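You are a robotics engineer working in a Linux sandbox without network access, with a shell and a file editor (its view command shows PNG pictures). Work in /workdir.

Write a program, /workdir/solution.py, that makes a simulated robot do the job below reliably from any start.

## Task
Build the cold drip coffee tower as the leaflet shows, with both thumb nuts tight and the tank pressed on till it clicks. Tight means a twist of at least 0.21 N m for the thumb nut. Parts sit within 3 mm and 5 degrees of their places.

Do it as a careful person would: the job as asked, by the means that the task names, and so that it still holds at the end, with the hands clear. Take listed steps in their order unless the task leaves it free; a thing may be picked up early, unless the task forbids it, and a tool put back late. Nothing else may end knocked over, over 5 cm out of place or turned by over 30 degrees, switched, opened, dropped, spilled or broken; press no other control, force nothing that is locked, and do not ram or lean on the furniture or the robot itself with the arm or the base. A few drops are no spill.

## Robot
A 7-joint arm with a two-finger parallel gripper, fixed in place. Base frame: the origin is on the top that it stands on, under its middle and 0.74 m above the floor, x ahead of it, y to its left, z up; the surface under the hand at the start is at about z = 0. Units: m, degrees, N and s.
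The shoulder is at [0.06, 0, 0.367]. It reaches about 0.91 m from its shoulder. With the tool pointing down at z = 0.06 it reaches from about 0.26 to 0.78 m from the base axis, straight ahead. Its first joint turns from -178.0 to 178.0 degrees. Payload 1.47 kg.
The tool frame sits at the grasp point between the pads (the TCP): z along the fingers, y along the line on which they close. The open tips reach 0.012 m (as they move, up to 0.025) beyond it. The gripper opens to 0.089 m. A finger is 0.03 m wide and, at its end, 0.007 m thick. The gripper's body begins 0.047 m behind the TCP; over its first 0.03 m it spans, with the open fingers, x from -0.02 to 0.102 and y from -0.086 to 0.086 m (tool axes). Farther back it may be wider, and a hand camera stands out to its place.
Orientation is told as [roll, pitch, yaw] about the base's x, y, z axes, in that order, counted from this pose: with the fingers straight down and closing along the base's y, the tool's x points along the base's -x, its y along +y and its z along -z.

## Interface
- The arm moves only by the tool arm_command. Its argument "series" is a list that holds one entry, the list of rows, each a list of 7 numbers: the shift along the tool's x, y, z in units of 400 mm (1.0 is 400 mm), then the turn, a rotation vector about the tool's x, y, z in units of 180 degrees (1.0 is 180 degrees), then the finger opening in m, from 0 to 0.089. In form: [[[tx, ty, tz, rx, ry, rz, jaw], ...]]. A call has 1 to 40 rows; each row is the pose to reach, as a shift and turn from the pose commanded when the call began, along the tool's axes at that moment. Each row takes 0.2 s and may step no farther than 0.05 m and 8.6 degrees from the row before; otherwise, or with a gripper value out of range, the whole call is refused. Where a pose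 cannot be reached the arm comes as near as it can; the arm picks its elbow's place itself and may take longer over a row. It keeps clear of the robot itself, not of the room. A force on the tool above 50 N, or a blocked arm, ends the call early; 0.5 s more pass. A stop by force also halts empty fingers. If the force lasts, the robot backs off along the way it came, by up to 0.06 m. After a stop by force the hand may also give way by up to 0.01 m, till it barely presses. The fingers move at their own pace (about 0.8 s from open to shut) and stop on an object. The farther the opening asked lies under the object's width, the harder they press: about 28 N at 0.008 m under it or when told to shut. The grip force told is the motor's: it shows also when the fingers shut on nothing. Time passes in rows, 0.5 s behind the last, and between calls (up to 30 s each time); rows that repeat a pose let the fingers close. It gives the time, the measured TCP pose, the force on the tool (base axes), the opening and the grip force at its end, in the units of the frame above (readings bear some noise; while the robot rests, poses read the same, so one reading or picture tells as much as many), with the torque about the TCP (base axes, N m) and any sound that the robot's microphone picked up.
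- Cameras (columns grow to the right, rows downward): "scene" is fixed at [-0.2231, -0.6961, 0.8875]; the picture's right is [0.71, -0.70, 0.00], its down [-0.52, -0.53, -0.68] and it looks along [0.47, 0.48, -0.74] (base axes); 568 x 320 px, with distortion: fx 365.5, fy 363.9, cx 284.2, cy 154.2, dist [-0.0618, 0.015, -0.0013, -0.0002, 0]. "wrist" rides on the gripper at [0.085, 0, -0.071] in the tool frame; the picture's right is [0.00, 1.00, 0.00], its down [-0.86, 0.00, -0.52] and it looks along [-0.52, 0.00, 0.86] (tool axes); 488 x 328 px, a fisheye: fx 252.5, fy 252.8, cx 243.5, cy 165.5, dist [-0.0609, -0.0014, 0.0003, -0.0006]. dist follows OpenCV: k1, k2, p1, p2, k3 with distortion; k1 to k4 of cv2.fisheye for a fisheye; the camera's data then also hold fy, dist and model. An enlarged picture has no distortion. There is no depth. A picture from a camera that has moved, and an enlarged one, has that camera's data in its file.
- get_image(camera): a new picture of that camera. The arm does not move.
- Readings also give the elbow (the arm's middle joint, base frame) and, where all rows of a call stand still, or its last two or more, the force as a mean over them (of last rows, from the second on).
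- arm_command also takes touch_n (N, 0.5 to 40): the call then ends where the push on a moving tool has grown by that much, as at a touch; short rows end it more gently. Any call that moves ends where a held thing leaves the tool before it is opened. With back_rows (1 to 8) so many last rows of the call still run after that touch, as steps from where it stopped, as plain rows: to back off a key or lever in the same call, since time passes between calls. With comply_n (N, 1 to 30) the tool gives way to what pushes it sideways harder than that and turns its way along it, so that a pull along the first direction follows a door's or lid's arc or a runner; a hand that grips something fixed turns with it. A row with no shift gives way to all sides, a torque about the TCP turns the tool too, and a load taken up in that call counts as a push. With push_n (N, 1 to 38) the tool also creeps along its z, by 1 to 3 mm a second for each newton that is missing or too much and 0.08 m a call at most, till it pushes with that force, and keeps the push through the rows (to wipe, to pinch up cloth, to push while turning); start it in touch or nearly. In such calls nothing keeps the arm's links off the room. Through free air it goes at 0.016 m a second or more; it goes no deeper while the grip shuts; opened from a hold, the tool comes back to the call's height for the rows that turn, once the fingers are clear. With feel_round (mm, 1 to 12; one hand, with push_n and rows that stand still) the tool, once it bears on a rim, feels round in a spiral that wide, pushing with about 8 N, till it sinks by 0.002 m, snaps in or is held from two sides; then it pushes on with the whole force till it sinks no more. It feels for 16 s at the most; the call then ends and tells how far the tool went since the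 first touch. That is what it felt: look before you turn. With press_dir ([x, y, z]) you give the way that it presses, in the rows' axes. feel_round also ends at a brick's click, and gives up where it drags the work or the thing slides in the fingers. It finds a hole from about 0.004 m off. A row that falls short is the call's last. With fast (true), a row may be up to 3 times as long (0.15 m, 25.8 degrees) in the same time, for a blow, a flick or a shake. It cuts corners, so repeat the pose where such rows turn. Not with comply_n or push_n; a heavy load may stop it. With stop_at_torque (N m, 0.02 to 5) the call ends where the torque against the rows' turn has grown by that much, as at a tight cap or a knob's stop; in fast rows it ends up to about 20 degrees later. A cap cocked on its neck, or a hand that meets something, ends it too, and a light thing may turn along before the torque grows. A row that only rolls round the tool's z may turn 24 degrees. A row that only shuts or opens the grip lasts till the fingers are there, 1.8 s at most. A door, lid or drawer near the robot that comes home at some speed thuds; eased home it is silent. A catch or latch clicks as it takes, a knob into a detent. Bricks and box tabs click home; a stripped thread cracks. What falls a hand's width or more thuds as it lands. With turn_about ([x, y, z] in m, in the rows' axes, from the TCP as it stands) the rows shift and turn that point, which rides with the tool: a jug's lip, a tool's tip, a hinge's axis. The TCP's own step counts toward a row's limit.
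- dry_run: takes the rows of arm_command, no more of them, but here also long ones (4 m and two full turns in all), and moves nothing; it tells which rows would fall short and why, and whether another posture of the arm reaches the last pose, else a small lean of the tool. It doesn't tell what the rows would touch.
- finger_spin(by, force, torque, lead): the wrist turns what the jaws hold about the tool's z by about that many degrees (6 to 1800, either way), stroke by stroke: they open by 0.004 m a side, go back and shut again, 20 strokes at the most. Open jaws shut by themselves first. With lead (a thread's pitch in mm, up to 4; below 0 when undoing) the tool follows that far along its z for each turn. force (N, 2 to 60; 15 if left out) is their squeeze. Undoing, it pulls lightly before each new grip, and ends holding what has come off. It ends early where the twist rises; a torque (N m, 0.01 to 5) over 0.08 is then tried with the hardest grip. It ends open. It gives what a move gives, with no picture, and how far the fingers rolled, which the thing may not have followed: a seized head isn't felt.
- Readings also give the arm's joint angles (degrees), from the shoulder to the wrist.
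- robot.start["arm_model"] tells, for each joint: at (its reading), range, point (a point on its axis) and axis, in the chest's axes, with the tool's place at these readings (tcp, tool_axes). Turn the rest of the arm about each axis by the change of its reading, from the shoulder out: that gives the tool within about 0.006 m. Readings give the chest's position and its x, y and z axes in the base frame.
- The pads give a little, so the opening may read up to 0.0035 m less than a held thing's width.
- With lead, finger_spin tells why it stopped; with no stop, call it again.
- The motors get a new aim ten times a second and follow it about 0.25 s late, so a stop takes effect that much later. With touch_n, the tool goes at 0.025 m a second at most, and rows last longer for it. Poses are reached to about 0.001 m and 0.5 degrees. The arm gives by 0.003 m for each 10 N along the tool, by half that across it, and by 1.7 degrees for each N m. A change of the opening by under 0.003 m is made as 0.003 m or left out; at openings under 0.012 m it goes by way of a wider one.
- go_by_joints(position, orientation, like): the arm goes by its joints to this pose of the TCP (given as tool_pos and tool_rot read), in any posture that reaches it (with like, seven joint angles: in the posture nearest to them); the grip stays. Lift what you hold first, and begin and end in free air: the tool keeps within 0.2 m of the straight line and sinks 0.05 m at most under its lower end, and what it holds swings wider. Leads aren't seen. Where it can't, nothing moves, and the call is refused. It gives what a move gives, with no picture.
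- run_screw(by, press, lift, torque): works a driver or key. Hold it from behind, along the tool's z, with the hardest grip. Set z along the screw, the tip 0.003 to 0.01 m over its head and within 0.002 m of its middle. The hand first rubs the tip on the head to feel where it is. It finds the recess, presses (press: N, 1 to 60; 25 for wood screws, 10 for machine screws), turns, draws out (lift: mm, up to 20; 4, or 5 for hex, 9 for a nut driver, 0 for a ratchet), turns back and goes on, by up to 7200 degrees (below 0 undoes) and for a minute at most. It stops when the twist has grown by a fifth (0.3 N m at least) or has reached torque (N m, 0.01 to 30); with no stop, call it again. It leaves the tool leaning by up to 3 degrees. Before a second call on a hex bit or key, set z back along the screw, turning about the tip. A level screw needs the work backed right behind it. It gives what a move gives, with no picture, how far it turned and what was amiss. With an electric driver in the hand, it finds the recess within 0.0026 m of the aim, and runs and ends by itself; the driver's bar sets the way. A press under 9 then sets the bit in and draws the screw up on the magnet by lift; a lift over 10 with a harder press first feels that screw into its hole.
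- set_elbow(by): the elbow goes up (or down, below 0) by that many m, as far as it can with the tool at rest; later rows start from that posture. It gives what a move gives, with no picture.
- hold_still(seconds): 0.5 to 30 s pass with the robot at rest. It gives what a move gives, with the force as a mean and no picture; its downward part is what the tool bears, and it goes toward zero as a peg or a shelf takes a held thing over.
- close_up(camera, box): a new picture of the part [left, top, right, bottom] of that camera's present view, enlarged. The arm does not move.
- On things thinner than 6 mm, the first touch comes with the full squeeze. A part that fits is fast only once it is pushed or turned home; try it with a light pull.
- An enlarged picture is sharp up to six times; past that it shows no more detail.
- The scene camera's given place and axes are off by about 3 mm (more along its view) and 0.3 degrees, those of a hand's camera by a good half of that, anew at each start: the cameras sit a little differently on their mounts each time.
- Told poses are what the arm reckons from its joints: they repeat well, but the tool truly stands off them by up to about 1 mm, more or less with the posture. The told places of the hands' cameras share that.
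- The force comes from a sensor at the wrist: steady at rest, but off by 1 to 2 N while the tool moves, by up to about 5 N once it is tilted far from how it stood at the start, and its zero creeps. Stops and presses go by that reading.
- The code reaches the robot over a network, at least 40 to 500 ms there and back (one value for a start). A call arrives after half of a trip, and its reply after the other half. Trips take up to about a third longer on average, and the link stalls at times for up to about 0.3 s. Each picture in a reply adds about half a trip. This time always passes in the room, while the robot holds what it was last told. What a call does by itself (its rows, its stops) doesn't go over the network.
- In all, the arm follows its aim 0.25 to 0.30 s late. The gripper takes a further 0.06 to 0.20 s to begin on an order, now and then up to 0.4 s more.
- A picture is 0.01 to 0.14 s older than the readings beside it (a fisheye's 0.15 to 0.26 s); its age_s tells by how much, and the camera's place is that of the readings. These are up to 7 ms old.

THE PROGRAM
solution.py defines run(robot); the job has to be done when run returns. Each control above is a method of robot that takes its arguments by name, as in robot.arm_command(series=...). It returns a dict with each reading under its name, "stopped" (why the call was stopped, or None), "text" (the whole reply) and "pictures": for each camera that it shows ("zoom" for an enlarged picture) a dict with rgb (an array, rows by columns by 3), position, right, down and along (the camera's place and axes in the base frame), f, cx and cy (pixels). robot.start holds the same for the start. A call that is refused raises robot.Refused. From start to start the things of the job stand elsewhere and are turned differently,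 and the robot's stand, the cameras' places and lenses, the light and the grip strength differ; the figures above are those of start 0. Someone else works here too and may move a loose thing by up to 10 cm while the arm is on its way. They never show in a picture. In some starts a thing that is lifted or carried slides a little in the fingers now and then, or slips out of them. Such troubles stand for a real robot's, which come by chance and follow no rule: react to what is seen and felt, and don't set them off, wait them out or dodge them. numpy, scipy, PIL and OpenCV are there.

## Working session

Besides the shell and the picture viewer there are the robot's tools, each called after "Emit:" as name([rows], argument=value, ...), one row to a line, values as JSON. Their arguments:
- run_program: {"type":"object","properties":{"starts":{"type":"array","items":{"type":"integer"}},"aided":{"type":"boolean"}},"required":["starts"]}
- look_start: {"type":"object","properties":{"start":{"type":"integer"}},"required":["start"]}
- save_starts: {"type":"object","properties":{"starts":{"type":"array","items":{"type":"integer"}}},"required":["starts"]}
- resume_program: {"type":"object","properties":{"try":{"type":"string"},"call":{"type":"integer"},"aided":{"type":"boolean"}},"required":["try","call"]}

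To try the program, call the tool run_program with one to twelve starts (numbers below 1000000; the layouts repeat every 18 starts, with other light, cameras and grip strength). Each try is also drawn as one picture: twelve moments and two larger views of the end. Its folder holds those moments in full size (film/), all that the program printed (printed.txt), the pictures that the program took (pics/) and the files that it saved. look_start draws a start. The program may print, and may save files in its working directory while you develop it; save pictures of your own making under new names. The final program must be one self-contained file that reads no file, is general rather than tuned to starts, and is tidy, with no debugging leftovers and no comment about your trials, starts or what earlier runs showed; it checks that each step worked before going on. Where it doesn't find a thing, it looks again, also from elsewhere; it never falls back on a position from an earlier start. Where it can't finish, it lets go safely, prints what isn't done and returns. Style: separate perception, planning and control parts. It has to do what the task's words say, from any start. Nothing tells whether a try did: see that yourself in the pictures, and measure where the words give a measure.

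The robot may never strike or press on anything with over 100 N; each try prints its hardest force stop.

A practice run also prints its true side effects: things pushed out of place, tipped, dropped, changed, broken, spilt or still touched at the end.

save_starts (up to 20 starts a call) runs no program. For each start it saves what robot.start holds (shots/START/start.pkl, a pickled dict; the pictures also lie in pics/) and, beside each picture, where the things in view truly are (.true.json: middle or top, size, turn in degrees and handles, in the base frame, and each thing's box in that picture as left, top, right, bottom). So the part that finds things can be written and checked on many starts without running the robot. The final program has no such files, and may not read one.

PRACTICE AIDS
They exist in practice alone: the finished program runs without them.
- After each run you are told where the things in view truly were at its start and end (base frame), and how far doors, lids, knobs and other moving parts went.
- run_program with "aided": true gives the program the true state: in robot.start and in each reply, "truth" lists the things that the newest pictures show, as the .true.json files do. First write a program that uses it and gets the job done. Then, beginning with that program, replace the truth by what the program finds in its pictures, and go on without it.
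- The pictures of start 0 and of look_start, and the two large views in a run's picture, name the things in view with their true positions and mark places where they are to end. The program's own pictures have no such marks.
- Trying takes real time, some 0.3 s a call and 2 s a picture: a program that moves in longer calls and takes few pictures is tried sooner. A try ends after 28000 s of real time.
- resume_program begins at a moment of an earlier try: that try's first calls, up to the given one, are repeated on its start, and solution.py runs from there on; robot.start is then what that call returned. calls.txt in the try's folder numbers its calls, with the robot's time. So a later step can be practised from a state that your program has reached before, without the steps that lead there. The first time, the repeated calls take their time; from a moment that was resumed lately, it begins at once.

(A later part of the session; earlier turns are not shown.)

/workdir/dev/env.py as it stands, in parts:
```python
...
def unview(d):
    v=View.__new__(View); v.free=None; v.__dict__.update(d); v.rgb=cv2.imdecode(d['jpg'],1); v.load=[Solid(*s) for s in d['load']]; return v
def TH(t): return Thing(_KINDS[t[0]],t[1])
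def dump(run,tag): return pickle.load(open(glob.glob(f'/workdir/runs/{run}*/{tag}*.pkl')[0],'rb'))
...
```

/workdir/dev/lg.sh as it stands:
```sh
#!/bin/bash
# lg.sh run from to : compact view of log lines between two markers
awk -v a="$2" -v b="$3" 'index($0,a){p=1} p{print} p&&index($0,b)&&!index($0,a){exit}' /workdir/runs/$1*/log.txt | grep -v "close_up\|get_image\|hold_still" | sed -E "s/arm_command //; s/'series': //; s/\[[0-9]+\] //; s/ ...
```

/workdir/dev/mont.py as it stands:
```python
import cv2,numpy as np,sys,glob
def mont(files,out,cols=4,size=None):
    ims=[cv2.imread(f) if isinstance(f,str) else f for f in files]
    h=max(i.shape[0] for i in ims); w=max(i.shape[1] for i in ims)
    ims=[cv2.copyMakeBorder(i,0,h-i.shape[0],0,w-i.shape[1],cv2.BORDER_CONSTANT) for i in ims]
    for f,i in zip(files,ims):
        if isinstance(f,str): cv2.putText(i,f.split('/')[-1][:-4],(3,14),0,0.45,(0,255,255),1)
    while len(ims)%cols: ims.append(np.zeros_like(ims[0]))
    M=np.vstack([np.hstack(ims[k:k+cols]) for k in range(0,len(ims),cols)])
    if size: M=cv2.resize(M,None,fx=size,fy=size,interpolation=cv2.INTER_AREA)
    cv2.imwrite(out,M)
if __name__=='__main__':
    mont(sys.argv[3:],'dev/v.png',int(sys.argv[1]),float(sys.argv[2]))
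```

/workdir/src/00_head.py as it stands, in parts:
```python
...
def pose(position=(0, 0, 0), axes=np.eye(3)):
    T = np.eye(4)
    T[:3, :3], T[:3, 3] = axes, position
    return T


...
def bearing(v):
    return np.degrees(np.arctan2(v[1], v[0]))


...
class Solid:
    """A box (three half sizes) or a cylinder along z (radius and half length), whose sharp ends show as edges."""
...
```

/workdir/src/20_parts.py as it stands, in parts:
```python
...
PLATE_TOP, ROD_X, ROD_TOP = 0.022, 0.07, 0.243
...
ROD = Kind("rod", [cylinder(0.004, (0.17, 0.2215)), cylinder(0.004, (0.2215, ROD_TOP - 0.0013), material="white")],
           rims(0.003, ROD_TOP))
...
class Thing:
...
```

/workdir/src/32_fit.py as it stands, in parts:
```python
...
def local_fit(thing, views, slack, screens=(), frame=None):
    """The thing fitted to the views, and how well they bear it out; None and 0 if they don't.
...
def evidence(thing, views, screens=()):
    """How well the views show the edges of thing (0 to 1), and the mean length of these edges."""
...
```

```bash
cd /workdir && grep -n "stopped" runs/027_start147/log.txt | grep -v "changed by as much" | cut -c1-330; tail -5 runs/027_start147/printed.txt; dev/lg.sh 027_start144 "=== STEP 0" "=== STEP 2" 200 | grep -v "_fit_held\|_fit_slid\|in hand" | sed -n 15,95p
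```

```text
1063:740 [2138] finger_spin {'by': 140, 'force': 15, 'torque': 0.3, 'lead': 1.25} 1343.0 [0.3028, -0.1813, 0.2576] [-0.2, 0.1, -157.5] [-0.4, -0.6, -0.4] [0.11, -0.07, 0.0] 0.0451 0.0 [-13.2, -30.5, -23.4, 155.0, -14.1, 54.3, -47.8] mean force: [-0.47, -0.7, -0.41] | fingers rolled: 10.0 | strokes: 2 | stopped: the twist at the 
1243:882 [3015] finger_spin {'by': 140, 'force': 15, 'torque': 0.3, 'lead': 1.25} 1743.5 [0.2885, -0.0412, 0.2574] [0.0, 0.2, 154.0] [-0.2, -0.7, -0.1] [0.11, -0.04, 0.01] 0.0451 0.0 [-2.5, -48.2, -7.8, 166.9, -6.8, 61.0, 21.5] mean force: [-0.2, -0.64, -0.3] | fingers rolled: 62.0 | strokes: 3 | stopped: the twist at the wrist 
1427:1003 [3244] arm_command {'series': '1 rows->[-0.0, 0.0, 0.0, -0.0, 0.0, -0.0, 6.0]'} 1940.7 [0.3794, -0.3744, 0.0382] [0.0, 0.0, 135.2] [0.1, -0.6, -0.3] [0.1, 0.01, 0.01] 0.0181 27.9 [-48.1, 36.1, -1.3, 121.7, 1.9, 22.3, -6.1] mean force: [-0.6, -0.22, 3.18] | stops so far: 1, the hardest at 50 N | stopped in row 1: the fo
Trying again: the wide-hole shelf is not held so that it can be put in its place.
Trying again: the wide-hole shelf is not where it was.
Trying again: the lid has slid in the fingers.
The tower is built.
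115 {'2 rows->[-56.6,0,-56.6,-0,0,-0,9]'} 209.8 [0.4321,0.1468,0.215] [0.1,-45,165] [-0.7,-0.4,-0.4] [0.09,-0.07,-0.1] 0.0192 27.7 
# d029 tipped w1.33 ev0.94 len0.18 d [0.1,0.2,-0.6] 0.6deg long sleeve [433.1,147.3,183.1] t0.7 y165.0  T[0.434,0.146,0.184],0)]
# d030 tipped w1.31 ev0.92 len0.18 d [-0.2,0.3,12.6] 1.5deg long sleeve [432.8,147.4,183.3] t1.5 y165.0  T[0.434,0.146,0.184],0)]
118 go_by_joints {} 214.4 [0.5245,-0.1208,0.4187] [-0.1,0,146.4] [0.7,-0.4,-0.6] [0.06,0.11,0.02] 0.0192 27.3 
119 go_by_joints {} 216.8 [0.2204,-0.1436,0.3586] [0,-44.9,141.4] [-0.4,-0.3,0.4] [0.04,-0.1,-0.08] 0.0192 27.3 
120 {'2 rows->[0,40,0,0,-0,-0,9]'} 217.9 [0.1951,-0.1746,0.3584] [-0.1,-44.9,141.4] [-0.4,-0.5,0.4] [0.06,-0.09,-0.1] 0.0192 27.9 
123 {'3 rows->[-0,-80,-0,0,-0,-0,9]'} 221.5 [0.2442,-0.1128,0.3581] [-0.1,-44.9,141.4] [-0.5,-0.3,0.2] [0.06,-0.09,-0.08] 0.0192 28.0 
# d032 _sight_seat REJECT ev0.00 len0.00 d [0,0,0] 0.0deg base [288.9,-135.5,121.1] t0.0 y6.4  T[0.288,-0.136,0.122],0)]
# d033 _sight_seat w1.36 ev0.90 len0.18 d [-0.5,0.1,0.2] 0.0deg rods [288.4,-135.4,121.3] t0.0 y6.3  T[0.288,-0.136,0.122],0)]
# d034 _sight_seat w1.36 ev0.90 len0.18 d [-0,0,-0] 0.0deg rod [218.8,-143.1,121.3] t0.0 y6.3 
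# d036 tipped w1.39 ev0.98 len0.18 d [-0.4,0.1,0.3] 1.5deg long sleeve [244.5,-112.4,325.2] t1.6 y141.4  T[0.245,-0.114,0.326],0)]
# d037 tipped w1.16 ev0.77 len0.19 d [-2.2,1.1,5.4] 2.9deg long sleeve [242.7,-111.4,317.3] t2.8 y141.4  T[0.245,-0.114,0.326],0)]
127 {'2 rows->[-0.4,40.2,0.2,0,0,0,9]'} 226.3 [0.2191,-0.1429,0.3585] [0,-44.9,141.4] [-0.5,-0.3,0.3] [0.05,-0.1,-0.09] 0.0192 27.9 
128 {'1 rows->[17.2,-0,17.2,-0,-0,0,9]','touch_n': 4} 228.0 [0.2193,-0.1433,0.3343] [-0.1,-44.9,141.4] [-0.6,-0.5,0.7] [0.04,-0.14,-0.11] 0.0192 28.0 
129 {'9 rows->[8.5,-0,8.5,-0,-0,0,9]','touch_n': 4} 230.2 [0.2191,-0.1431,0.3267] [0,-44.9,141.4] [-1,0.1,0.7] [0.05,-0.06,-0.08] 0.0192 27.2 stopped in row 8: TOUCH
130 {'4 rows->[3.2,-0,3.2,-0,-0,0,9]','touch_n': 8} 231.9 [0.2189,-0.1432,0.3265] [0,-44.9,141.4] [-1.2,-0.2,0.7] [0.05,-0.07,-0.08] 0.0192 27.6 stopped in row 4: TOUCH
131 {'1 rows->[-3.3,0,-3.3,-0,-0,0,9]'} 232.8 [0.2188,-0.1432,0.3317] [-0.1,-44.9,141.4] [-0.8,-0.3,0.2] [0.06,-0.13,-0.1] 0.0192 28.0 
132 {'1 rows->[0.8,-0,-0.8,-0,-0,0,9]'} 233.7 [0.22,-0.1443,0.3317] [0,-44.9,141.4] [-0.6,-0.4,0.3] [0.05,-0.12,-0.09] 0.0192 27.2 
133 {'7 rows->[6.4,-0,6.4,-0,-0,0,9]','touch_n': 4} 235.4 [0.2202,-0.1445,0.3281] [-0.1,-44.9,141.4] [-0.8,-0.1,0.9] [0.05,-0.1,-0.09] 0.0192 27.7 stopped in row 5: TOUCH
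134 {'4 rows->[4.2,-0,4.2,-0,-0,0,9]','touch_n': 8} 236.8 [0.2204,-0.1447,0.3281] [-0.1,-44.8,141.4] [-0.4,-0.4,1.3] [0.03,-0.14,-0.08] 0.0192 27.6 stopped in row 3: TOUCH
135 {'1 rows->[-2.1,0,-2.1,-0,-0,0,9]'} 237.8 [0.2203,-0.1444,0.3314] [-0.1,-44.9,141.4] [-0.7,-0.6,0.1] [0.1,-0.11,-0.13] 0.0192 27.3 
136 {'1 rows->[-1.7,0,1.7,-0,-0,0,9]'} 238.7 [0.2184,-0.1427,0.3309] [-0.1,-44.9,141.4] [-0.4,-0.1,0.1] [0.04,-0.08,-0.07] 0.0192 27.1 
137 {'7 rows->[6.4,-0,6.4,-0,-0,0,9]','touch_n': 4} 240.8 [0.2187,-0.1429,0.322] [-0.1,-44.9,141.4] [-0.7,-0.4,0.3] [0.06,-0.12,-0.11] 0.0192 26.9 
138 {'6 rows->[146.2,-0,146.5,-0,-0,0,9]','touch_n': 6} 249.8 [0.2182,-0.1426,0.1157] [-0.1,-44.9,141.4] [-0.7,-0.5,0.2] [0.07,-0.11,-0.11] 0.0192 27.6 
139 {'9 rows->[9.2,-0,9.2,-0,-0,0,9]','touch_n': 6} 252.1 [0.2182,-0.1427,0.1069] [-0.1,-44.9,141.4] [-0.6,-0.3,1.3] [0.02,-0.16,-0.09] 0.0192 27.8 stopped in row 8: TOUCH
# insert True [-0.6,0.8,-0.2]
140 {'1 rows->[0,-0,0,-0,-0,0,28]'} 253.2 [0.2181,-0.1426,0.1068] [-0.1,-44.9,141.4] [-0.4,-0.4,0.5] [0.06,-0.09,-0.08] 0.028 0.0 mean force: [-0.58,-0.45,0.68]
141 {'1 rows->[-14.1,0,-14.2,-0,-0,0,28]'} 254.1 [0.2181,-0.1426,0.1267] [0,-44.7,141.4] [-0.2,-0.7,0.1] [0.12,-0.04,-0.1] 0.028 0.2 
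144 {'6 rows->[-163.6,0,-163.9,-0,-0,0,28]'} 257.6 [0.2177,-0.1428,0.3583] [0,-44.6,141.5] [-0.6,-0.5,0.7] [0.06,-0.12,-0.11] 0.028 0.1 
# d039 sits_right w1.14 ev0.88 len0.27 d [-3.5,3.2,-0.3] 0.0deg long sleeve [215.3,-139.9,74] t0.0 y6.3  T[0.219,-0.143,0.075],0)]
# RECOVER Astray the long sleeve is not on its seat
146 {'1 rows->[0,0,0,-0,-0,0,89]'} 260.6 [0.2186,-0.1424,0.3584] [0,-44.9,141.4] [-0.7,-0.6,0.2] [0.1,-0.1,-0.13] 0.0888 0.1 mean force: [-0.71,-0.53,0.36]
147 go_by_joints {} 262.8 [0.1719,-0.3316,0.4488] [0,0.1,59.4] [0.4,-0.4,-0.4] [0.07,0.05,0.01] 0.0888 0.0 
150 go_by_joints {} 266.6 [0.3626,-0.1785,0.4294] [0.3,14.9,149.5] [0.6,0,-0.5] [-0.02,0.06,0] 0.0888 0.1 
153 go_by_joints {} 269.9 [0.3723,-0.1132,0.4294] [0,15,-165.6] [0.8,-0.2,-0.1] [0.02,0.11,0.05] 0.0888 0.1 
# guess 0.4s 1 False base [289.8,-135,121.4] t0.0 y6.4 
156 go_by_joints {} 274.4 [0.3632,-0.1777,0.4294] [-0.2,14.9,149.2] [0.8,0.2,-0.5] [-0.06,0.09,0] 0.0888 0.0 
157 go_by_joints {} 275.8 [0.2265,-0.2693,0.4087] [0.1,-0.1,93] [0,0,-0.1] [0.01,0,0.01] 0.0888 0.0 
160 go_by_joints {} 279.6 [0.3468,-0.1356,0.4086] [0,0.2,-176.8] [0.1,0,-0.4] [0.01,0.01,0.01] 0.0888 0.1 
# d040 sits_right w1.08 ev0.94 len0.32 d [-0.7,-0.5,-0.8] 0.0deg long sleeve [219.1,-143.7,73.4] t0.0 y6.5  T[0.219,-0.143,0.075],0)]
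# === STEP 1 long sleeve call 162
# move 0.8s long sleeve [433.3,217.6,62.5] t0.0 y0.0 hold 0 room 59.2 spot None
163 {'1 rows->[-0,0,-0,0,-0,-0,39]'} 284.1 [0.3469,-0.1356,0.4085] [0,0.2,-176.8] [0.4,-0.2,-0.2] [0.04,0.05,0.01] 0.0392 0.1 mean force: [0.32,-0.14,-0.21]
164 go_by_joints {} 287.1 [0.451,0.0169,0.3441] [-6.4,-21.5,-162.1] [-0.2,0.1,0] [0.02,-0.03,-0.01] 0.0392 0.0 
165 go_by_joints {} 288.6 [0.433,0.2174,0.2149] [0.1,-45,-149.9] [-0.8,0.4,-0.8] [-0.04,-0.05,0.02] 0.0392 0.0 
# d041 _sight w1.45 ev0.99 len0.21 d [-0,0,-1] 0.0deg long sleeve [433.3,217.6,61.5] t0.0 y-150.0  T[0.433,0.217,0.063],0)]
168 {'2 rows->[56.6,-0,56.6,-0,-0,-0,39]','touch_n': 5} 295.1 [0.4336,0.218,0.1352] [-0.1,-44.9,-149.9] [-0.5,0.3,-0.5] [-0.01,-0.04,0] 0.0392 0.0 
169 {'1 rows->[15.6,-0,15.6,0,0,0,39]','touch_n': 5} 296.7 [0.4326,0.2174,0.1131] [-0.1,-44.9,-149.9] [-0.4,0.3,-0.8] [-0.04,0,0] 0.0392 0.0 
# d042 _sight w1.30 ev0.94 len0.24 d [-0.4,-0.2,-1] 0.0deg long sleeve [432.8,217.4,61.5] t0.0 y-150.0  T[0.433,0.217,0.063],0)]
172 {'7 rows->[12.4,0,13.1,0,-0,-0,39]','touch_n': 5} 300.8 [0.4326,0.2175,0.0951] [-0.1,-44.9,-149.9] [-0.3,0.1,-0.5] [0.01,-0.03,-0.02] 0.0392 0.1 
173 {'1 rows->[0,0,0,0,0,-0,9]'} 302.4 [0.4325,0.2175,0.0953] [-0.1,-44.9,-149.9] [-0.5,0.1,-0.2] [-0.03,-0.03,0] 0.0192 26.1 mean force: [-0.32,0.18,-0.38]
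# d043 tipped w1.25 ev0.94 len0.18 d [0.3,0.2,-0.7] 0.4deg long sleeve [432.9,217.9,61.8] t0.4 y-150.0  T[0.434,0.218,0.063],0)]
# d044 tipped w1.06 ev0.75 len0.18 d [-1.7,-1.1,6.1] 1.3deg long sleeve [430.9,216.7,55.6] t1.3 y-150.0  T[0.434,0.218,0.063],0)]
176 {'1 rows->[-12.7,0,-12.7,0,0,-0,9]'} 305.1 [0.4325,0.2173,0.1134] [-0.1,-44.9,-149.9] [-0.7,0.1,-0.8] [0,-0.04,-0.01] 0.0192 26.2 
177 {'1 rows->[-15.6,0,-15.6,0,0,-0,9]'} 306.2 [0.4333,0.2174,0.1355] [-0.1,-44.9,-149.9] [-0.5,-0.3,-0.9] [0.02,-0.02,-0.06] 0.0192 26.0 
178 {'2 rows->[-56.6,0,-56.6,0,0,-0,9]'} 307.5 [0.4326,0.2172,0.2145] [-0.1,-45,-149.9] [-1,0.4,-1.6] [-0.06,-0.02,0.04] 0.0192 26.2 
# d046 tipped w1.18 ev0.87 len0.18 d [0.4,0.6,-0.8] 0.0deg long sleeve [433.3,218.2,181.9] t0.0 y-150.0  T[0.434,0.218,0.182],0)]
# d047 tipped w1.16 ev0.85 len0.18 d [0.7,0,12.3] 0.1deg long sleeve [433.6,217.7,181.9] t0.1 y-150.0  T[0.434,0.218,0.182],0)]
181 go_by_joints {} 313.7 [0.5248,-0.1197,0.4173] [-0.1,0.1,138.7] [0.4,0.2,-0.6] [-0.01,0.05,0.01] 0.0192 26.7 
182 go_by_joints {} 315.9 [0.3584,-0.1273,0.3582] [-0.1,-45,111.7] [-0.4,-0.5,0.5] [0.01,-0.06,-0.07] 0.0192 26.1 
183 {'2 rows->[-0,40,-0,-0,0,-0,9]'} 317.1 [0.3213,-0.1418,0.358] [-0.1,-45,111.7] [-0.7,-0.6,0.7] [0,-0.1,-0.1] 0.0192 26.2 
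187 {'3 rows->[0.1,-80,0.1,-0,0,-0,9]'} 321.0 [0.395,-0.1133,0.3582] [-0.1,-45,111.7] [-0.5,-0.3,0.7] [-0.02,-0.07,-0.07] 0.0192 26.4 
# d049 _sight_seat REJECT ev0.00 len0.00 d [0,0,0] 0.0deg base [289.4,-135.2,121.1] t0.0 y6.5  T[0.288,-0.136,0.122],0)]
# d050 _sight_seat w1.25 ev0.89 len0.19 d [-1.1,0.1,0.2] 0.1deg rods [288.3,-135.1,121.3] t0.0 y6.6  T[0.288,-0.136,0.122],0)]
# d051 _sight_seat w1.39 ev0.92 len0.09 d [0,-0,-0] 0.0deg rod [357.9,-127,121.3] t0.0 y6.6 
# d053 tipped w1.40 ev0.98 len0.19 d [-0.2,-0.6,0.2] 1.7deg long sleeve [395.8,-113.5,325] t1.8 y111.7  T[0.396,-0.115,0.326],3)]
# d054 tipped w1.29 ev0.86 len0.18 d [-1,1.3,10.5] 3.2deg long sleeve [395.1,-111.6,322.3] t3.3 y111.7  T[0.396,-0.115,0.326],3)]
192 {'2 rows->[-0.1,40.4,0.6,-0.1,-0,-0.1,9]'} 326.7 [0.3588,-0.1278,0.358] [0,-45,111.7] [-0.2,-0.5,0.7] [0,-0.03,-0.04] 0.0192 25.9 
193 {'1 rows->[17.2,0,17.3,0,-0,0,9]','touch_n': 4} 328.4 [0.3584,-0.1273,0.3331] [0,-45,111.7] [-0.1,-0.7,0.3] [0.06,-0.01,-0.05] 0.0192 26.0 
194 {'9 rows->[8.5,0,8.5,0,-0,0,9]','touch_n': 4} 330.9 [0.3587,-0.1274,0.3217] [0,-45,111.7] [-0.3,-0.5,0.8] [-0.01,-0.06,-0.06] 0.0192 26.2 
195 {'6 rows->[146.1,0.3,146.6,0,-0,0,9]','touch_n': 6} 333.2 [0.3579,-0.127,0.2919] [0.1,-45.1,111.6] [-1.7,0.8,0.2] [0.03,-0.02,-0.07] 0.0192 26.1 stopped in row 2: TOUCH
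196 {'5 rows->[125,0.3,125.5,0,-0,0,9]','touch_n': 10} 334.3 [0.358,-0.1268,0.2915] [-0.1,-45.1,111.7] [-1.3,0.7,0.2] [0.11,-0.04,-0.11] 0.0192 26.4 stopped in row 1: TOUCH
# insert False [-0.1,0.6,184.7]
197 {'2 rows->[-47,-0.1,-47.2,0,-0,0,9]'} 335.4 [0.3584,-0.1269,0.3578] [0,-45,111.7] [-0.3,0.2,1] [-0.09,-0.05,-0.03] 0.0192 26.6 
198 go_by_joints {} 336.7 [0.3593,-0.1277,0.3586] [0,-45,111.7] [-0.9,-0.7,0.8] [0,-0.12,-0.12] 0.0192 26.1 
199 {'2 rows->[-0,40,-0,-0,0,-0,9]'} 337.9 [0.3212,-0.1427,0.358] [-0.1,-45,111.7] [-0.4,-0.4,1] [-0.04,-0.07,-0.07] 0.0192 26.7 
203 {'3 rows->[0.1,-80,0.1,-0,0,-0,9]'} 341.1 [0.396,-0.1128,0.3582] [-0.1,-45,111.7] [-0.4,-0.3,0.9] [-0.03,-0.06,-0.07] 0.0192 26.9 
# d056 _sight_seat REJECT ev0.00 len0.00 d [0,0,0] 0.0deg base [288.3,-135.1,121.1] t0.0 y6.6  T[0.288,-0.135,0.122],0)]
# d057 _sight_seat w1.24 ev0.87 len0.19 d [0.4,0.5,0.3] 0.4deg rods [288.7,-134.6,121.4] t0.0 y6.3  T[0.288,-0.135,0.122],0)]
# d058 _sight_seat w1.37 ev0.91 len0.09 d [0,-0,0] 0.0deg rod [358.3,-127,121.4] t0.0 y6.3 
# d060 tipped w1.40 ev0.99 len0.19 d [0.2,-0.5,-0.3] 1.3deg long sleeve [396.3,-112.8,325.8] t1.4 y111.7  T[0.397,-0.115,0.326],2)]
```

```bash
cd /workdir && ls runs/027_start153 | grep -v "^d[0-9]" | head -30; grep -n "small-hole shelf" runs/027_start153/log.txt | sed -n 10,24p | sed -E 's/.*(d[0-9]+ [a-z_]+).*TRUE/\1/' | cut -c1-260; cat dev/logrobot.py
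```

```text
calls.txt
end.pkl
film
film.png
log.txt
pics
printed.txt
solution.py
state00.pkl
state01.pkl
state02.pkl
state03.pkl
state04.pkl
state05.pkl
state06.pkl
state07.pkl
state08.pkl
d179 _fit_slid [('small hole shelf', [0.338, 0.077, 0.145], 0)]
d180 _fit_held [('small hole shelf', [0.338, 0.077, 0.145], 0)]
d183 _fit_held [('small hole shelf', [0.284, -0.16, 0.277], 0)]
d184 _fit_slid [('small hole shelf', [0.284, -0.16, 0.277], 0)]
d185 _fit_held [('small hole shelf', [0.284, -0.16, 0.277], 0)]
887:# guess 1.7s 2 False small-hole shelf [266.9, -413.4, 5.0] t0.0 y72.0 d188
892:# guess 1.8s 2 False small-hole shelf [182.9, -453.8, 5.0] t0.0 y160.2 d190
941:# guess 7.1s 2 False small-hole shelf [266.0, -413.3, 5.0] t0.0 y72.1; tank [34.3, -684.2, 27.8] t90.0 y-13.3 d196
951:# guess 2.3s 1 False small-hole shelf [200.7, -348.8, 5.0] t0.0 y71.7 d199
956:# guess 2.4s 1 True small-hole shelf [189.3, -383.1, 5.0] t0.0 y71.3 d201
1006:# guess 2.1s 1 False small-hole shelf [201.2, -349.1, 5.0] t0.0 y73.7 d206
1012:# guess 2.3s 1 False small-hole shelf [279.9, -377.8, 5.0] t0.0 y74.3 d208
1039:# guess 0.6s 1 False small-hole shelf [181.6, -402.2, 5.0] t0.0 y71.5 d214
1090:# guess 2.0s 1 False small-hole shelf [190.1, -383.7, 5.0] t0.0 y72.2 d221
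1096:# guess 2.4s 1 False small-hole shelf [278.8, -332.6, 5.0] t0.0 y85.0 d223

import pickle as _pk, time as _tm
class _Log:
    """dev only: logs every call to log.txt"""
    def __init__(s,r): s._r=r; s.start=r.start; s.Refused=r.Refused; s.f=open('log.txt','w'); s.n=0; s.calls=[]; s.t0=_tm.time()
    def note(s,*a): print('#',*a,file=s.f,flush=True)
    def __getattr__(s,name):
        fn=getattr(s._r,name)
        def call(**kw):
            k2={k:(('%d rows->'%len(v[0]))+str(np.round(np.array(v[0][-1])*[400,400,400,180,180,180,1000],1).tolist()) if k=='series' else (np.round(v,3).tolist() if not isinstance(v,str) else v)) for k,v in kw.items()}
            s.n+=1
            try: r=fn(**kw)
            except s.Refused as e:
                print(s.n,name,k2,'REFUSED',e,file=s.f,flush=True); raise
            std=('time_s','tool_pos','tool_rot','contact_force','moment','opening','grip_force','joint angles')
            skip=std+('elbow','joints allow','chest ','truth')
            extra=' | '.join(l for l in r['text'].split('\n') if not l.startswith(skip))
            print(s.n,'[%.0f]'%(_tm.time()-s.t0),name,k2,*[r[k] for k in std if k in r],extra if name not in('close_up','get_image') else '',file=s.f,flush=True)
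            s.truth=r.get('truth') or s.__dict__.get('truth',[])
            return r
        return call
```

```bash
cd /workdir && cat > solution.py <<'EOF'
import numpy as np
from scipy.spatial.transform import Rotation
def run(robot):
    def show(tag,r):
        t=[(x['name'],x['centre'],x['tilt'],x.get('turn')) for x in r.get('truth',[]) if 'small' in x['name'] or 'base' in x['name']]
        print(tag,r.get('tool_pos'),r.get('tool_rot'),r.get('contact_force'),r.get('moment'),r.get('stopped') and r['stopped'][:30],t)
    r=robot.hold_still(seconds=0.5); show('rest',r)
    p=robot.get_image(camera='wrist'); show('pic',p)
    print([x for x in p['truth'] if 'small' in x['name'] or 'base' in x['name']])
    robot.close_up(camera='wrist',box=[120,60,370,328])
    robot.close_up(camera='scene',box=[200,100,340,240])
    def move(d,yaw=0,**k):
        R=Rotation.from_euler('xyz',r['tool_rot'],degrees=True).as_matrix()@np.diag([-1,1,-1])
        s=R.T@np.array(d)/400
        return robot.arm_command(series=[[[*map(float,s),0,0,-yaw/180,0.046]]],**k)
    for k in range(5):
        f=np.array(r['contact_force'])-[0.1,-0.1,-0.2]; m=np.array(r['moment'])-[0.02,0.02,0.01]
        r=move([f[0]*0.2,f[1]*0.2,0],m[2]*3); show('ease',r)
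    for k in range(4):
        r=move([0,0,1]); show('up',r)
    p=robot.get_image(camera='wrist'); show('pic',p)
EOF
```

```text
(no output)
```

Emit:
resume_program(try="027_start153", call=607, aided=true)

```text
start 153: the program ran to its end; ended at 999 s after 14 calls; force stops 0; side effects: drip upper is still touched; picture: runs/028_start153/film.png
truly, at the start (base frame, m): drip tower base middle [0.257, -0.187, 0.122], turned 132.0 degrees; long sleeve middle [0.633, 0.01, 0.063], turned -132.0 degrees; short sleeve middle [0.403, -0.136, 0.038], turned -8.0 degrees; rod collar middle [0.634, 0.086, 0.004], turned 118.0 degrees; long sleeve middle [0.586, -0.042, 0.063], turned -132.0 degrees; short sleeve middle [0.782, 0.019, 0.038], turned 171.0 degrees; rod collar middle [0.628, -0.143, 0.004], turned -96.0 degrees; wide hole shelf middle [0.32, 0.164, 0.025], turned -168.0 degrees; small hole shelf middle [0.338, 0.078, 0.025], turned -168.0 degrees; small carafe middle [0.095, -0.262, 0.037], turned -79.0 degrees; grounds cup middle [0.021, -0.521, 0.033], turned -77.0 degrees; stem filter middle [0.108, -0.458, 0.038], turned 67.0 degrees; drip valve middle [0.354, -0.086, 0.02], turned -175.0 degrees; tank lid middle [-0.121, -0.24, 0.015], turned 55.0 degrees; thumb nut middle [0.592, 0.206, 0.008], turned 163.0 degrees; thumb nut middle [0.42, -0.198, 0.008], turned -167.0 degrees
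truly, at the end (base frame, m): drip tower base middle [0.257, -0.187, 0.122], turned 133.0 degrees; long sleeve middle [0.21, -0.136, 0.074], turned 159.0 degrees; rod collar middle [0.634, 0.086, 0.004], turned 118.0 degrees; short sleeve middle [0.209, -0.135, 0.174], turned -27.0 degrees; rod collar middle [0.628, -0.143, 0.004], turned -96.0 degrees; wide hole shelf middle [0.257, -0.187, 0.132], turned -48.0 degrees; small hole shelf middle [0.256, -0.189, 0.236], turned 134.0 degrees; small carafe middle [0.257, -0.187, 0.059], turned -6.0 degrees; drip valve middle [0.354, -0.086, 0.02], turned -175.0 degrees; tank lid middle [-0.121, -0.24, 0.015], turned 55.0 degrees; thumb nut middle [0.592, 0.206, 0.008], turned 163.0 degrees; thumb nut middle [0.42, -0.198, 0.008], turned -167.0 degrees; water tank middle [0.17, -0.364, 0.028], turned 171.0 degrees; leaflet middle [0.478, -0.348, 0.133], turned -135.0 degrees; parts board middle [0.537, -0.045, 0.013], turned -132.0 degrees; shelf rest middle [0.329, 0.121, 0.01], turned -168.0 degrees
'foot_top_z': [0.022, 0.097]}]
ease [0.2561, -0.1897, 0.2512] [0.0, 0.3, 133.6] [3.6, -3.3, -1.8] [-0.01, -0.08, 0.05] None [('drip tower base', [0.256, -0.187, 0.122], 0, None), ('small hole shelf', [0.256, -0.19, 0.235], 11, None), ('small carafe', [0.256, -0.187, 0.059], 0, None)]
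ease [0.2561, -0.1896, 0.2513] [0.0, 0.3, 133.6] [1.5, -1.2, -2.1] [-0.05, -0.11, 0.03] None [('drip tower base', [0.256, -0.187, 0.122], 0, None), ('small hole shelf', [0.256, -0.19, 0.235], 11, None), ('small carafe', [0.256, -0.187, 0.059], 0, None)]
ease [0.2562, -0.1896, 0.2513] [0.1, 0.2, 133.6] [0.6, -0.6, -2.7] [-0.03, -0.08, 0.02] None [('drip tower base', [0.256, -0.187, 0.122], 0, None), ('small hole shelf', [0.256, -0.19, 0.235], 11, None), ('small carafe', [0.256, -0.187, 0.059], 0, None)]
ease [0.2562, -0.1896, 0.2514] [0.1, 0.2, 133.6] [0.4, -0.4, -2.8] [0.0, -0.07, 0.01] None [('drip tower base', [0.256, -0.187, 0.122], 0, None), ('small hole shelf', [0.256, -0.19, 0.235], 11, None), ('small carafe', [0.256, -0.187, 0.059], 0, None)]
ease [0.2562, -0.1896, 0.2514] [0.1, 0.2, 133.6] [0.4, -0.3, -2.7] [0.02, -0.05, 0.01] None [('drip tower base', [0.256, -0.187, 0.122], 0, None), ('small hole shelf', [0.256, -0.19, 0.235], 11, None), ('small carafe', [0.256, -0.187, 0.059], 0, None)]
up [0.2561, -0.1897, 0.2514] [0.1, 0.1, 133.8] [-3.2, -0.2, -2.1] [-0.01, -0.03, -0.15] None [('drip tower base', [0.256, -0.187, 0.122], 0, None), ('small hole shelf', [0.256, -0.19, 0.235], 11, None), ('small carafe', [0.256, -0.187, 0.059], 0, None)]
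up [0.2562, -0.1897, 0.2515] [0.1, 0.1, 133.8] [-2.8, -0.4, -4.5] [-0.01, 0.0, -0.16] None [('drip tower base', [0.256, -0.187, 0.122], 0, None), ('small hole shelf', [0.256, -0.19, 0.235], 11, None), ('small carafe', [0.256, -0.187, 0.059], 0, None)]
up [0.2561, -0.1895, 0.2519] [0.2, 0.0, 133.8] [-2.2, -0.4, -7.7] [0.03, 0.03, -0.14] None [('drip tower base', [0.257, -0.187, 0.122], 0, None), ('small hole shelf', [0.256, -0.19, 0.236], 11, None), ('small carafe', [0.257, -0.187, 0.059], 0, None)]
up [0.2561, -0.1891, 0.2522] [0.0, 0.1, 134.1] [1.3, -0.5, -11.8] [0.04, -0.04, 0.01] None [('drip tower base', [0.257, -0.187, 0.122], 0, None), ('small hole shelf', [0.256, -0.189, 0.236], 11, None), ('small carafe', [0.257, -0.187, 0.059], 0, None)]
pic None None None None None [('drip tower base', [0.257, -0.187, 0.122], 0, None), ('small hole shelf', [0.256, -0.189, 0.236], 11, None), ('small carafe', [0.257, -0.187, 0.059], 0, None)]
```

```bash
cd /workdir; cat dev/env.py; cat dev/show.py
```

```text
import sys,glob,pickle,os; sys.path.insert(0,'/workdir/dev')
from mont import mont
from cam0 import start,loadpic
for _f in sorted(glob.glob('/workdir/src/*.py')): exec(compile(open(_f).read(),_f,'exec'))
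np.set_printoptions(precision=4,suppress=True,linewidth=170)
def plane(v,o,eu,ev,ur,vr,S,grid=None,lab=2):
    U,V=np.meshgrid(np.arange(ur[0],ur[1],1/S),np.arange(vr[0],vr[1],1/S))
    im=v.sample(v.rgb[...,::-1].copy(),v.project(np.array(o)+U[...,None]*np.array(eu)+V[...,None]*np.array(ev)))
    im=(255*(im/255.)**0.75).astype('u1')
    if grid:
        for t in np.arange(np.ceil(ur[0]/grid)*grid,ur[1]-1/S,grid):
            x=int(round((t-ur[0])*S)); im[::5,x]=(0,0,255) if abs(t)>1e-6 else (0,255,0)
            if round(t/grid)%lab==0: cv2.putText(im,'%d'%round(t*1000),(x-8,im.shape[0]-4),0,0.35,(0,255,255),1)
        for t in np.arange(np.ceil(vr[0]/grid)*grid,vr[1]-1/S,grid):
            y=int(round((t-vr[0])*S)); im[y,::5]=(0,0,255) if abs(t)>1e-6 else (0,255,0)
            if round(t/grid)%lab==0: cv2.putText(im,'%d'%round(-t*1000),(0,y+3),0,0.35,(0,255,255),1)
    return im
exec(open('/workdir/dev/truthworld.py').read())
def overlay(v,things,scale=1,screens=()):
    im=(255*(v.rgb[...,::-1]/255.)**0.65).astype('u1').copy()
    if scale!=1: im=cv2.resize(im,None,fx=scale,fy=scale,interpolation=cv2.INTER_CUBIC)
    for th,col in things:
        e=visible_edges(th,v,screens)
        for u in (v.project(e.points)+0.5)*scale-0.5: cv2.circle(im,tuple(np.int32(np.round(u*16))),12,col,-1,cv2.LINE_AA,4)
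    return im
KINDS={k.name:k for k in NAMES.values()}
exec(open('/workdir/dev/hook.py').read().split('def _wrap')[0]); exec('def _hs'+open('/workdir/dev/hook.py').read().split('def _hs')[1].split('\n')[0])
def unview(d):
    v=View.__new__(View); v.free=None; v.__dict__.update(d); v.rgb=cv2.imdecode(d['jpg'],1); v.load=[Solid(*s) for s in d['load']]; return v
def TH(t): return Thing(_KINDS[t[0]],t[1])
def dump(run,tag): return pickle.load(open(glob.glob(f'/workdir/runs/{run}*/{tag}*.pkl')[0],'rb'))
def topview(w,c=(0.25,0),half=0.55,S=400,extra=(),title=''):
    im=np.full((S,S,3),255,'u1'); k=S/2/half
    px=lambda p:np.int32(np.c_[S/2-(p[:,1]-c[1])*k,S/2-(p[:,0]-c[0])*k])
    for ss,col in [([w.table],(250,225,200)),(STAND[:1]+STAND[2:]+POLE[:1],(90,90,90)),(w.fixtures,(200,200,200)),(w.board_solids(),(130,190,230)),(w.base.solids[:1],(60,90,140)),(w.base.solids[1:],(0,0,0))]+[(t.solids,(0,160,0) if t.kind.clear else (0,0,200)) for t in w.loose]:
        for s in ss: cv2.fillConvexPoly(im,cv2.convexHull(px(s.skin(0.01 if max(s.half)<0.1 else 0.1))),col)
    for t in w.loose: cv2.putText(im,t.kind.name.split()[-1][:3] if 'sleeve' not in t.kind.name else t.kind.name[:2],tuple(px(t.middle[None])[0]+(4,-4)),0,0.35,(0,0,0),1)
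    for P,col in extra:
        for u in px(P): cv2.circle(im,tuple(u),0,col,-1)
    cv2.putText(im,title,(3,14),0,0.5,(0,0,255),1); return im
# show.py run tag [tag..] : overlays (green fit, red prior) of dumped fits
exec(open('/workdir/dev/env.py').read())
ims=[]; run=sys.argv[1]
for tag in sys.argv[2:]:
    if tag.startswith('0'): run=tag; continue
    d=dump(run,tag); scr=[Solid(*s) for s in d.get('screens',[])]
    things=[(TH(d['fit']),(0,255,0))] if 'fit' in d else [(TH(t),(0,255,0)) for t in d['found']]
    for v in d['views'][:int(os.environ.get('NV',4))]:
        im=overlay(unview(v),things,1,scr); k=380/max(im.shape[:2]); im=cv2.resize(im,None,fx=k,fy=k,interpolation=cv2.INTER_AREA)
        im=np.pad(im,((0,380-im.shape[0]),(0,380-im.shape[1]),(0,0))); cv2.putText(im,tag,(2,12),0,0.45,(0,0,255),1); ims.append(im)
mont(ims,'dev/v.png',min(4,len(ims)),1.0)
```

```bash
cd /workdir && cat > dev/yaw_stats.py <<'EOF'
exec(open('/workdir/dev/env.py').read())
import re
for run in sorted(glob.glob('/workdir/runs/02[67]_*')):
    step=None; rows=[]; 
    for l in open(run+'/log.txt'):
        m=re.match(r'# === STEP (\d+)',l)
        if m: step=int(m.group(1))
        m=re.match(r'# (d\d+) _sight_seat (\S+) .* (\d+\.\d)deg (base|rods) .* y(-?[\d.]+)',l)
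        if m:
            if step in (3,8) and m.group(4)=='rods' and m.group(2)!='REJECT':
                d=dump(run.split('/')[-1],m.group(1)); vs=[unview(v) for v in d['views']]; scr=[Solid(*s) for s in d['screens']]
                th=TH(d['thing']); f,w=local_fit(th,vs,(0.002,0.002,0.0007,0,0,1.5),scr)
                if f is None: rows.append('[%d none]'%step); continue
                ev=[evidence(Thing(ROD,f.at@pose(X*x)),vs,scr) for x in(-ROD_X,ROD_X)]
                rows.append('[%d plate%.1f rods%.1f %s]'%(step,float(m.group(5))%180,bearing(f.at[:3,0])%180,' '.join('%.2f/%.3f'%e for e in ev)))
            elif m.group(4)=='rods' and step in (1,6,7,9,10) and m.group(2)!='REJECT': rows.append('%d:%.1f'%(step,float(m.group(5))%180))
    print(run[-3:],' '.join(rows),flush=True)
EOF
export OMP_NUM_THREADS=1 OPENBLAS_NUM_THREADS=1; python3 dev/yaw_stats.py
```

```text
132 1:91.8 [3 plate91.7 rods91.5 0.98/0.073 0.81/0.003] 6:91.7 7:91.4 [8 plate91.6 rods91.6 0.96/0.064 0.91/0.018] 9:91.7 10:91.6
133 1:24.2 [3 plate24.1 rods24.0 0.97/0.077 0.87/0.002] 6:24.1 7:24.1 [8 plate24.2 rods24.2 0.92/0.013 0.96/0.064] 9:24.1 10:24.0
134 1:97.2
135 1:132.2 [3 plate132.4 rods132.5 0.95/0.072 0.00/0.000] 6:132.3 7:132.5 [8 plate132.2 rods131.9 0.94/0.064 0.94/0.018] 9:132.1 10:132.0
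136 1:102.4 [3 plate102.0 rods102.2 0.96/0.071 0.00/0.000] 6:102.1 7:102.2 7:102.3 [8 plate102.2 rods102.1 0.92/0.015 0.96/0.065] 9:102.2 10:102.1
137 1:138.0 [3 plate137.8 rods137.9 0.93/0.058 0.91/0.011] 6:137.8 7:138.0 [8 plate137.2 rods138.0 0.95/0.064 0.90/0.018] [8 plate137.2 rods138.0 0.94/0.064 0.91/0.016] [8 plate137.1 rods137.9 0.96/0.064 0.89/0.014] 9:137.4 10:137.9
138 1:88.6 [3 plate88.4 rods88.5 0.97/0.103 0.00/0.000] 6:88.5 7:88.2 [8 plate88.5 rods88.4 0.96/0.064 0.87/0.014] 9:88.3 10:88.4
139 1:78.9 [3 plate78.5 rods78.5 0.96/0.077 0.00/0.000] 6:78.5 7:78.4 [8 plate78.7 rods78.6 0.95/0.064 0.86/0.014] 9:78.7 10:78.6
140 1:50.1 [3 plate50.1 rods50.0 0.91/0.004 0.96/0.081] 6:50.0 7:50.0 [8 plate50.1 rods50.0 0.95/0.064 0.89/0.015] 9:50.1 10:50.0
141 1:80.9 [3 plate80.7 rods80.8 0.98/0.086 0.64/0.005] 6:80.8 7:80.3 [8 plate80.3 rods80.2 0.95/0.064 0.85/0.018] 9:80.2 10:80.3
142 1:5.3 [3 plate5.2 rods5.1 0.96/0.002 0.94/0.073] 6:5.2 7:5.3 [8 plate5.2 rods5.2 0.91/0.016 0.93/0.065] 9:5.3 10:5.2
143 1:76.0 [3 plate76.3 rods76.3 0.00/0.000 0.99/0.076] 6:76.4 7:76.1 [8 plate76.2 rods76.1 0.95/0.064 0.93/0.017] 9:76.4 10:76.2
144 1:6.6 1:6.3 1:5.7 [3 plate6.1 rods6.0 1.00/0.003 0.82/0.078] 6:6.0 7:6.1 [8 plate6.2 rods6.1 0.93/0.017 0.95/0.064] 9:6.0 10:6.1
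145 1:91.9 [3 plate92.0 rods91.9 0.93/0.081 0.96/0.004] 6:92.1 7:92.0 [8 plate92.0 rods92.1 0.95/0.064 0.90/0.018] 9:92.0 10:92.1
146 1:51.8 [3 plate51.3 rods51.4 0.94/0.078 0.93/0.003] 6:51.4 7:51.5 [8 plate51.5 rods51.4 0.74/0.019 0.97/0.063] [8 plate51.5 rods51.5 0.88/0.018 0.97/0.063] [8 plate51.5 rods51.4 0.88/0.017 0.97/0.063] [8 plate51.5 rods51.5 0.88/0.017 0.96/0.064] 9:51.5 10:51.4
147 1:96.0 [3 plate95.9 rods95.9 0.97/0.078 0.00/0.000] 6:95.8 7:95.8 [8 plate96.0 rods95.8 0.96/0.064 0.94/0.014] 9:95.9 10:95.9
148 1:93.6 [3 plate93.3 rods93.5 1.00/0.004 0.98/0.079] 6:93.6 7:93.6 [8 plate93.6 rods93.6 0.95/0.063 0.90/0.017] 9:93.6 10:93.7
149 1:76.4 [3 plate76.5 rods76.3 0.00/0.000 0.79/0.079] 6:76.5 7:76.5 [8 plate76.6 rods76.7 0.96/0.064 0.89/0.015] 9:76.6 10:76.6
151 1:24.1 [3 plate24.9 rods25.2 0.00/0.000 0.97/0.076] 6:24.8 7:24.8 [8 plate25.0 rods25.0 0.80/0.015 0.96/0.064] 9:25.0 10:25.0
152 1:97.2 [3 plate97.2 rods97.1 0.88/0.003 0.96/0.077] 6:97.1 7:97.2 [8 plate97.2 rods97.1 0.92/0.018 0.94/0.064] 9:97.2 10:97.2
153 1:132.3 [3 plate132.7 rods132.9 0.96/0.078 0.00/0.000] [3 plate132.7 rods132.6 0.76/0.078 0.81/0.004] 6:132.9 7:132.7 [8 plate133.5 rods132.7 0.94/0.065 0.94/0.018]
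155 1:137.7 [3 plate137.9 rods137.9 0.95/0.047 0.98/0.005] 6:138.0 7:137.9 [8 plate138.1 rods137.9 0.95/0.063 0.93/0.019] 9:137.8 10:138.0
157 1:78.7 [3 plate78.5 rods78.3 0.97/0.086 0.74/0.004] 6:78.8 7:78.5 [8 plate78.6 rods78.5 0.96/0.065 0.94/0.016] 9:78.6 10:78.6
160 1:5.3 [3 plate5.4 rods5.4 0.00/0.000 0.93/0.076] [3 plate5.4 rods5.4 0.00/0.000 0.94/0.074] 6:5.4 7:5.4 [8 plate5.3 rods5.4 0.93/0.014 0.94/0.064] 9:5.3 10:5.2
```

```bash
cd /workdir && cat > solution.py <<'EOF'
import numpy as np
from scipy.spatial.transform import Rotation
def run(robot):
    def show(tag,r):
        t=[(x['centre'],x['tilt']) for x in r.get('truth',[]) if 'small hole' in x['name'] or 'base' in x['name']]
        print(tag,r.get('tool_pos'),r.get('tool_rot'),r.get('contact_force'),r.get('moment'),r.get('stopped') and r['stopped'][:30],t)
    p=robot.get_image(camera='wrist')
    print([x for x in p['truth'] if 'small hole' in x['name']])
    robot.close_up(camera='wrist',box=[120,60,370,328])
    import pickle; pickle.dump(p['truth'],open('t.pkl','wb'))
    for sgn in (1,):
        for k in range(8):
            r=robot.arm_command(series=[[[0,0,-1.2/400*j/2,0,sgn*2.5/180*j/2,0,0.046] for j in (1,2)]],turn_about=[0,0,0.017]); show('turn',r)
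    for k in range(5):
        r=robot.arm_command(series=[[[0,0,-3/400,0,0,0,0.046]]]); show('up',r)
    robot.close_up(camera='wrist',box=[120,60,370,328])
EOF
python3 - <<'EOF'
import sys; sys.path.insert(0,'/workdir/dev')
from mont import mont
import glob,cv2
fs=sorted(glob.glob('/workdir/runs/028_start153/pics/*.png')); print(fs[-6:])
mont([cv2.imread(f) for f in fs if 'zoom' in f][-2:],'/workdir/dev/v.png',2,1.0)
EOF
```

```text
['/workdir/runs/028_start153/pics/663_wrist.png', '/workdir/runs/028_start153/pics/664_zoom.png', '/workdir/runs/028_start153/pics/665_zoom.png', '/workdir/runs/028_start153/pics/675_wrist.png']
```

View /workdir/dev/v.png

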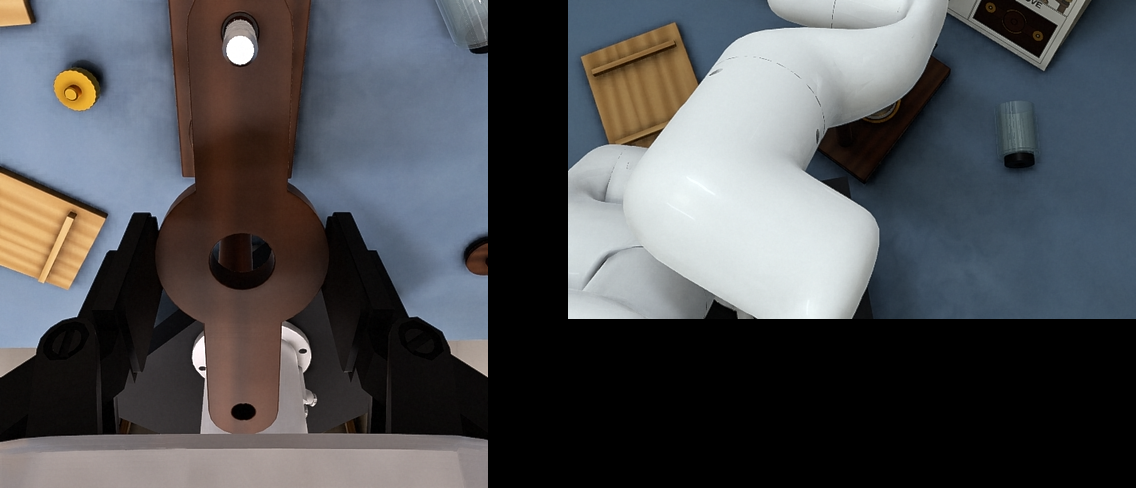

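Emit:
resume_program(try="027_start153", call=607, aided=true)

```text
start 153: the program ran to its end; ended at 1004 s after 16 calls; force stops 0; side effects: drip upper is still touched; drip filter does not stay where it was left; drip long1 does not stay where it was left; drip cup does not stay where it was left; drip lower does not stay where it was left; drip long0 does not stay where it was left; picture: runs/029_start153/film.png
truly, at the start (base frame, m): drip tower base middle [0.257, -0.187, 0.122], turned 132.0 degrees; long sleeve middle [0.633, 0.01, 0.063], turned -132.0 degrees; short sleeve middle [0.403, -0.136, 0.038], turned -8.0 degrees; rod collar middle [0.634, 0.086, 0.004], turned 118.0 degrees; long sleeve middle [0.586, -0.042, 0.063], turned -132.0 degrees; short sleeve middle [0.782, 0.019, 0.038], turned 171.0 degrees; rod collar middle [0.628, -0.143, 0.004], turned -96.0 degrees; wide hole shelf middle [0.32, 0.164, 0.025], turned -168.0 degrees; small hole shelf middle [0.338, 0.078, 0.025], turned -168.0 degrees; small carafe middle [0.095, -0.262, 0.037], turned -79.0 degrees; grounds cup middle [0.021, -0.521, 0.033], turned -77.0 degrees; stem filter middle [0.108, -0.458, 0.038], turned 67.0 degrees; drip valve middle [0.354, -0.086, 0.02], turned -175.0 degrees; tank lid middle [-0.121, -0.24, 0.015], turned 55.0 degrees; thumb nut middle [0.592, 0.206, 0.008], turned 163.0 degrees; thumb nut middle [0.42, -0.198, 0.008], turned -167.0 degrees
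truly, at the end (base frame, m): drip tower base middle [0.25, -0.184, 0.142], turned 134.0 degrees; short sleeve middle [0.298, -0.234, 0.196], turned -7.0 degrees; rod collar middle [0.634, 0.086, 0.004], turned 118.0 degrees; short sleeve middle [0.201, -0.133, 0.194], turned -26.0 degrees; rod collar middle [0.628, -0.143, 0.004], turned -96.0 degrees; wide hole shelf middle [0.25, -0.184, 0.152], turned -46.0 degrees; small hole shelf middle [0.251, -0.184, 0.258], turned 134.0 degrees; grounds cup middle [0.25, -0.184, 0.162], turned -1.0 degrees; drip valve middle [0.354, -0.086, 0.02], turned -175.0 degrees; tank lid middle [-0.121, -0.24, 0.015], turned 55.0 degrees; thumb nut middle [0.592, 0.206, 0.008], turned 163.0 degrees; thumb nut middle [0.42, -0.198, 0.008], turned -167.0 degrees; water tank middle [0.17, -0.364, 0.028], turned 171.0 degrees; leaflet middle [0.478, -0.348, 0.133], turned -135.0 degrees; shelf rest middle [0.329, 0.121, 0.01], turned -168.0 degrees; parts board middle [0.537, -0.045, 0.013], turned -132.0 degrees
[{'name': 'small hole shelf', 'centre': [0.256, -0.19, 0.235], 'size': [0.168, 0.058, 0.01], 'yaw': 134.0, 'tilt': 11, 'foot_top_z': [0.214, 0.256]}]
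turn [0.2548, -0.1887, 0.2516] [0.1, 2.6, 133.5] [4.9, -2.1, -2.4] [0.03, -0.13, 0.01] None [([0.256, -0.187, 0.122], 0), ([0.255, -0.189, 0.235], 11)]
turn [0.2538, -0.1877, 0.2518] [-0.1, 5.0, 133.4] [2.9, -3.0, -4.1] [-0.02, -0.03, 0.01] None [([0.256, -0.187, 0.122], 0), ([0.255, -0.189, 0.236], 11)]
turn [0.2527, -0.1868, 0.2524] [0.0, 7.2, 133.4] [2.6, -2.8, -5.0] [0.02, -0.05, 0.01] None [([0.256, -0.187, 0.123], 0), ([0.254, -0.189, 0.236], 11)]
turn [0.2512, -0.1854, 0.253] [0.0, 9.7, 133.7] [2.0, -2.9, -6.3] [0.01, 0.0, -0.06] None [([0.255, -0.186, 0.123], 1), ([0.253, -0.188, 0.237], 10)]
turn [0.2506, -0.1848, 0.2531] [-0.1, 11.9, 133.5] [2.5, -1.8, -7.6] [0.02, 0.02, 0.01] None [([0.255, -0.186, 0.123], 1), ([0.253, -0.188, 0.237], 10)]
turn [0.25, -0.1838, 0.2531] [0.1, 14.4, 133.4] [0.9, -1.4, -11.0] [0.1, 0.03, -0.05] None [([0.255, -0.186, 0.123], 1), ([0.253, -0.187, 0.237], 10)]
turn [0.2501, -0.1827, 0.254] [0.1, 17.3, 133.9] [-0.2, 0.0, -15.0] [0.07, 0.04, 0.05] None [([0.254, -0.187, 0.123], 1), ([0.254, -0.187, 0.238], 10)]
turn [0.249, -0.1824, 0.2547] [-0.1, 19.6, 133.5] [-0.4, -0.4, -15.7] [0.11, 0.05, 0.04] None [([0.254, -0.188, 0.124], 1), ([0.253, -0.187, 0.239], 10)]
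up [0.2486, -0.1818, 0.2575] [-0.1, 19.5, 133.5] [-0.1, 0.2, -15.5] [0.06, 0.06, 0.02] None [([0.253, -0.186, 0.126], 1), ([0.253, -0.186, 0.241], 11)]
up [0.2481, -0.1805, 0.2604] [-0.1, 19.5, 133.5] [-0.2, 0.4, -15.4] [0.08, 0.06, 0.01] None [([0.252, -0.185, 0.129], 1), ([0.252, -0.185, 0.244], 11)]
up [0.2469, -0.1802, 0.2629] [-0.1, 19.5, 133.5] [-0.2, -0.1, -15.6] [0.08, 0.04, 0.02] None [([0.251, -0.185, 0.131], 1), ([0.251, -0.185, 0.247], 11)]
up [0.2468, -0.18, 0.2719] [0.1, 19.7, 133.7] [-0.4, -0.1, -15.5] [0.06, 0.0, 0.04] None [([0.251, -0.185, 0.14], 1), ([0.251, -0.185, 0.256], 11)]
up [0.2464, -0.1791, 0.2751] [0.1, 19.8, 133.7] [0.0, -0.1, -15.4] [0.11, 0.03, 0.03] None [([0.251, -0.184, 0.143], 1), ([0.251, -0.184, 0.259], 11)]
```

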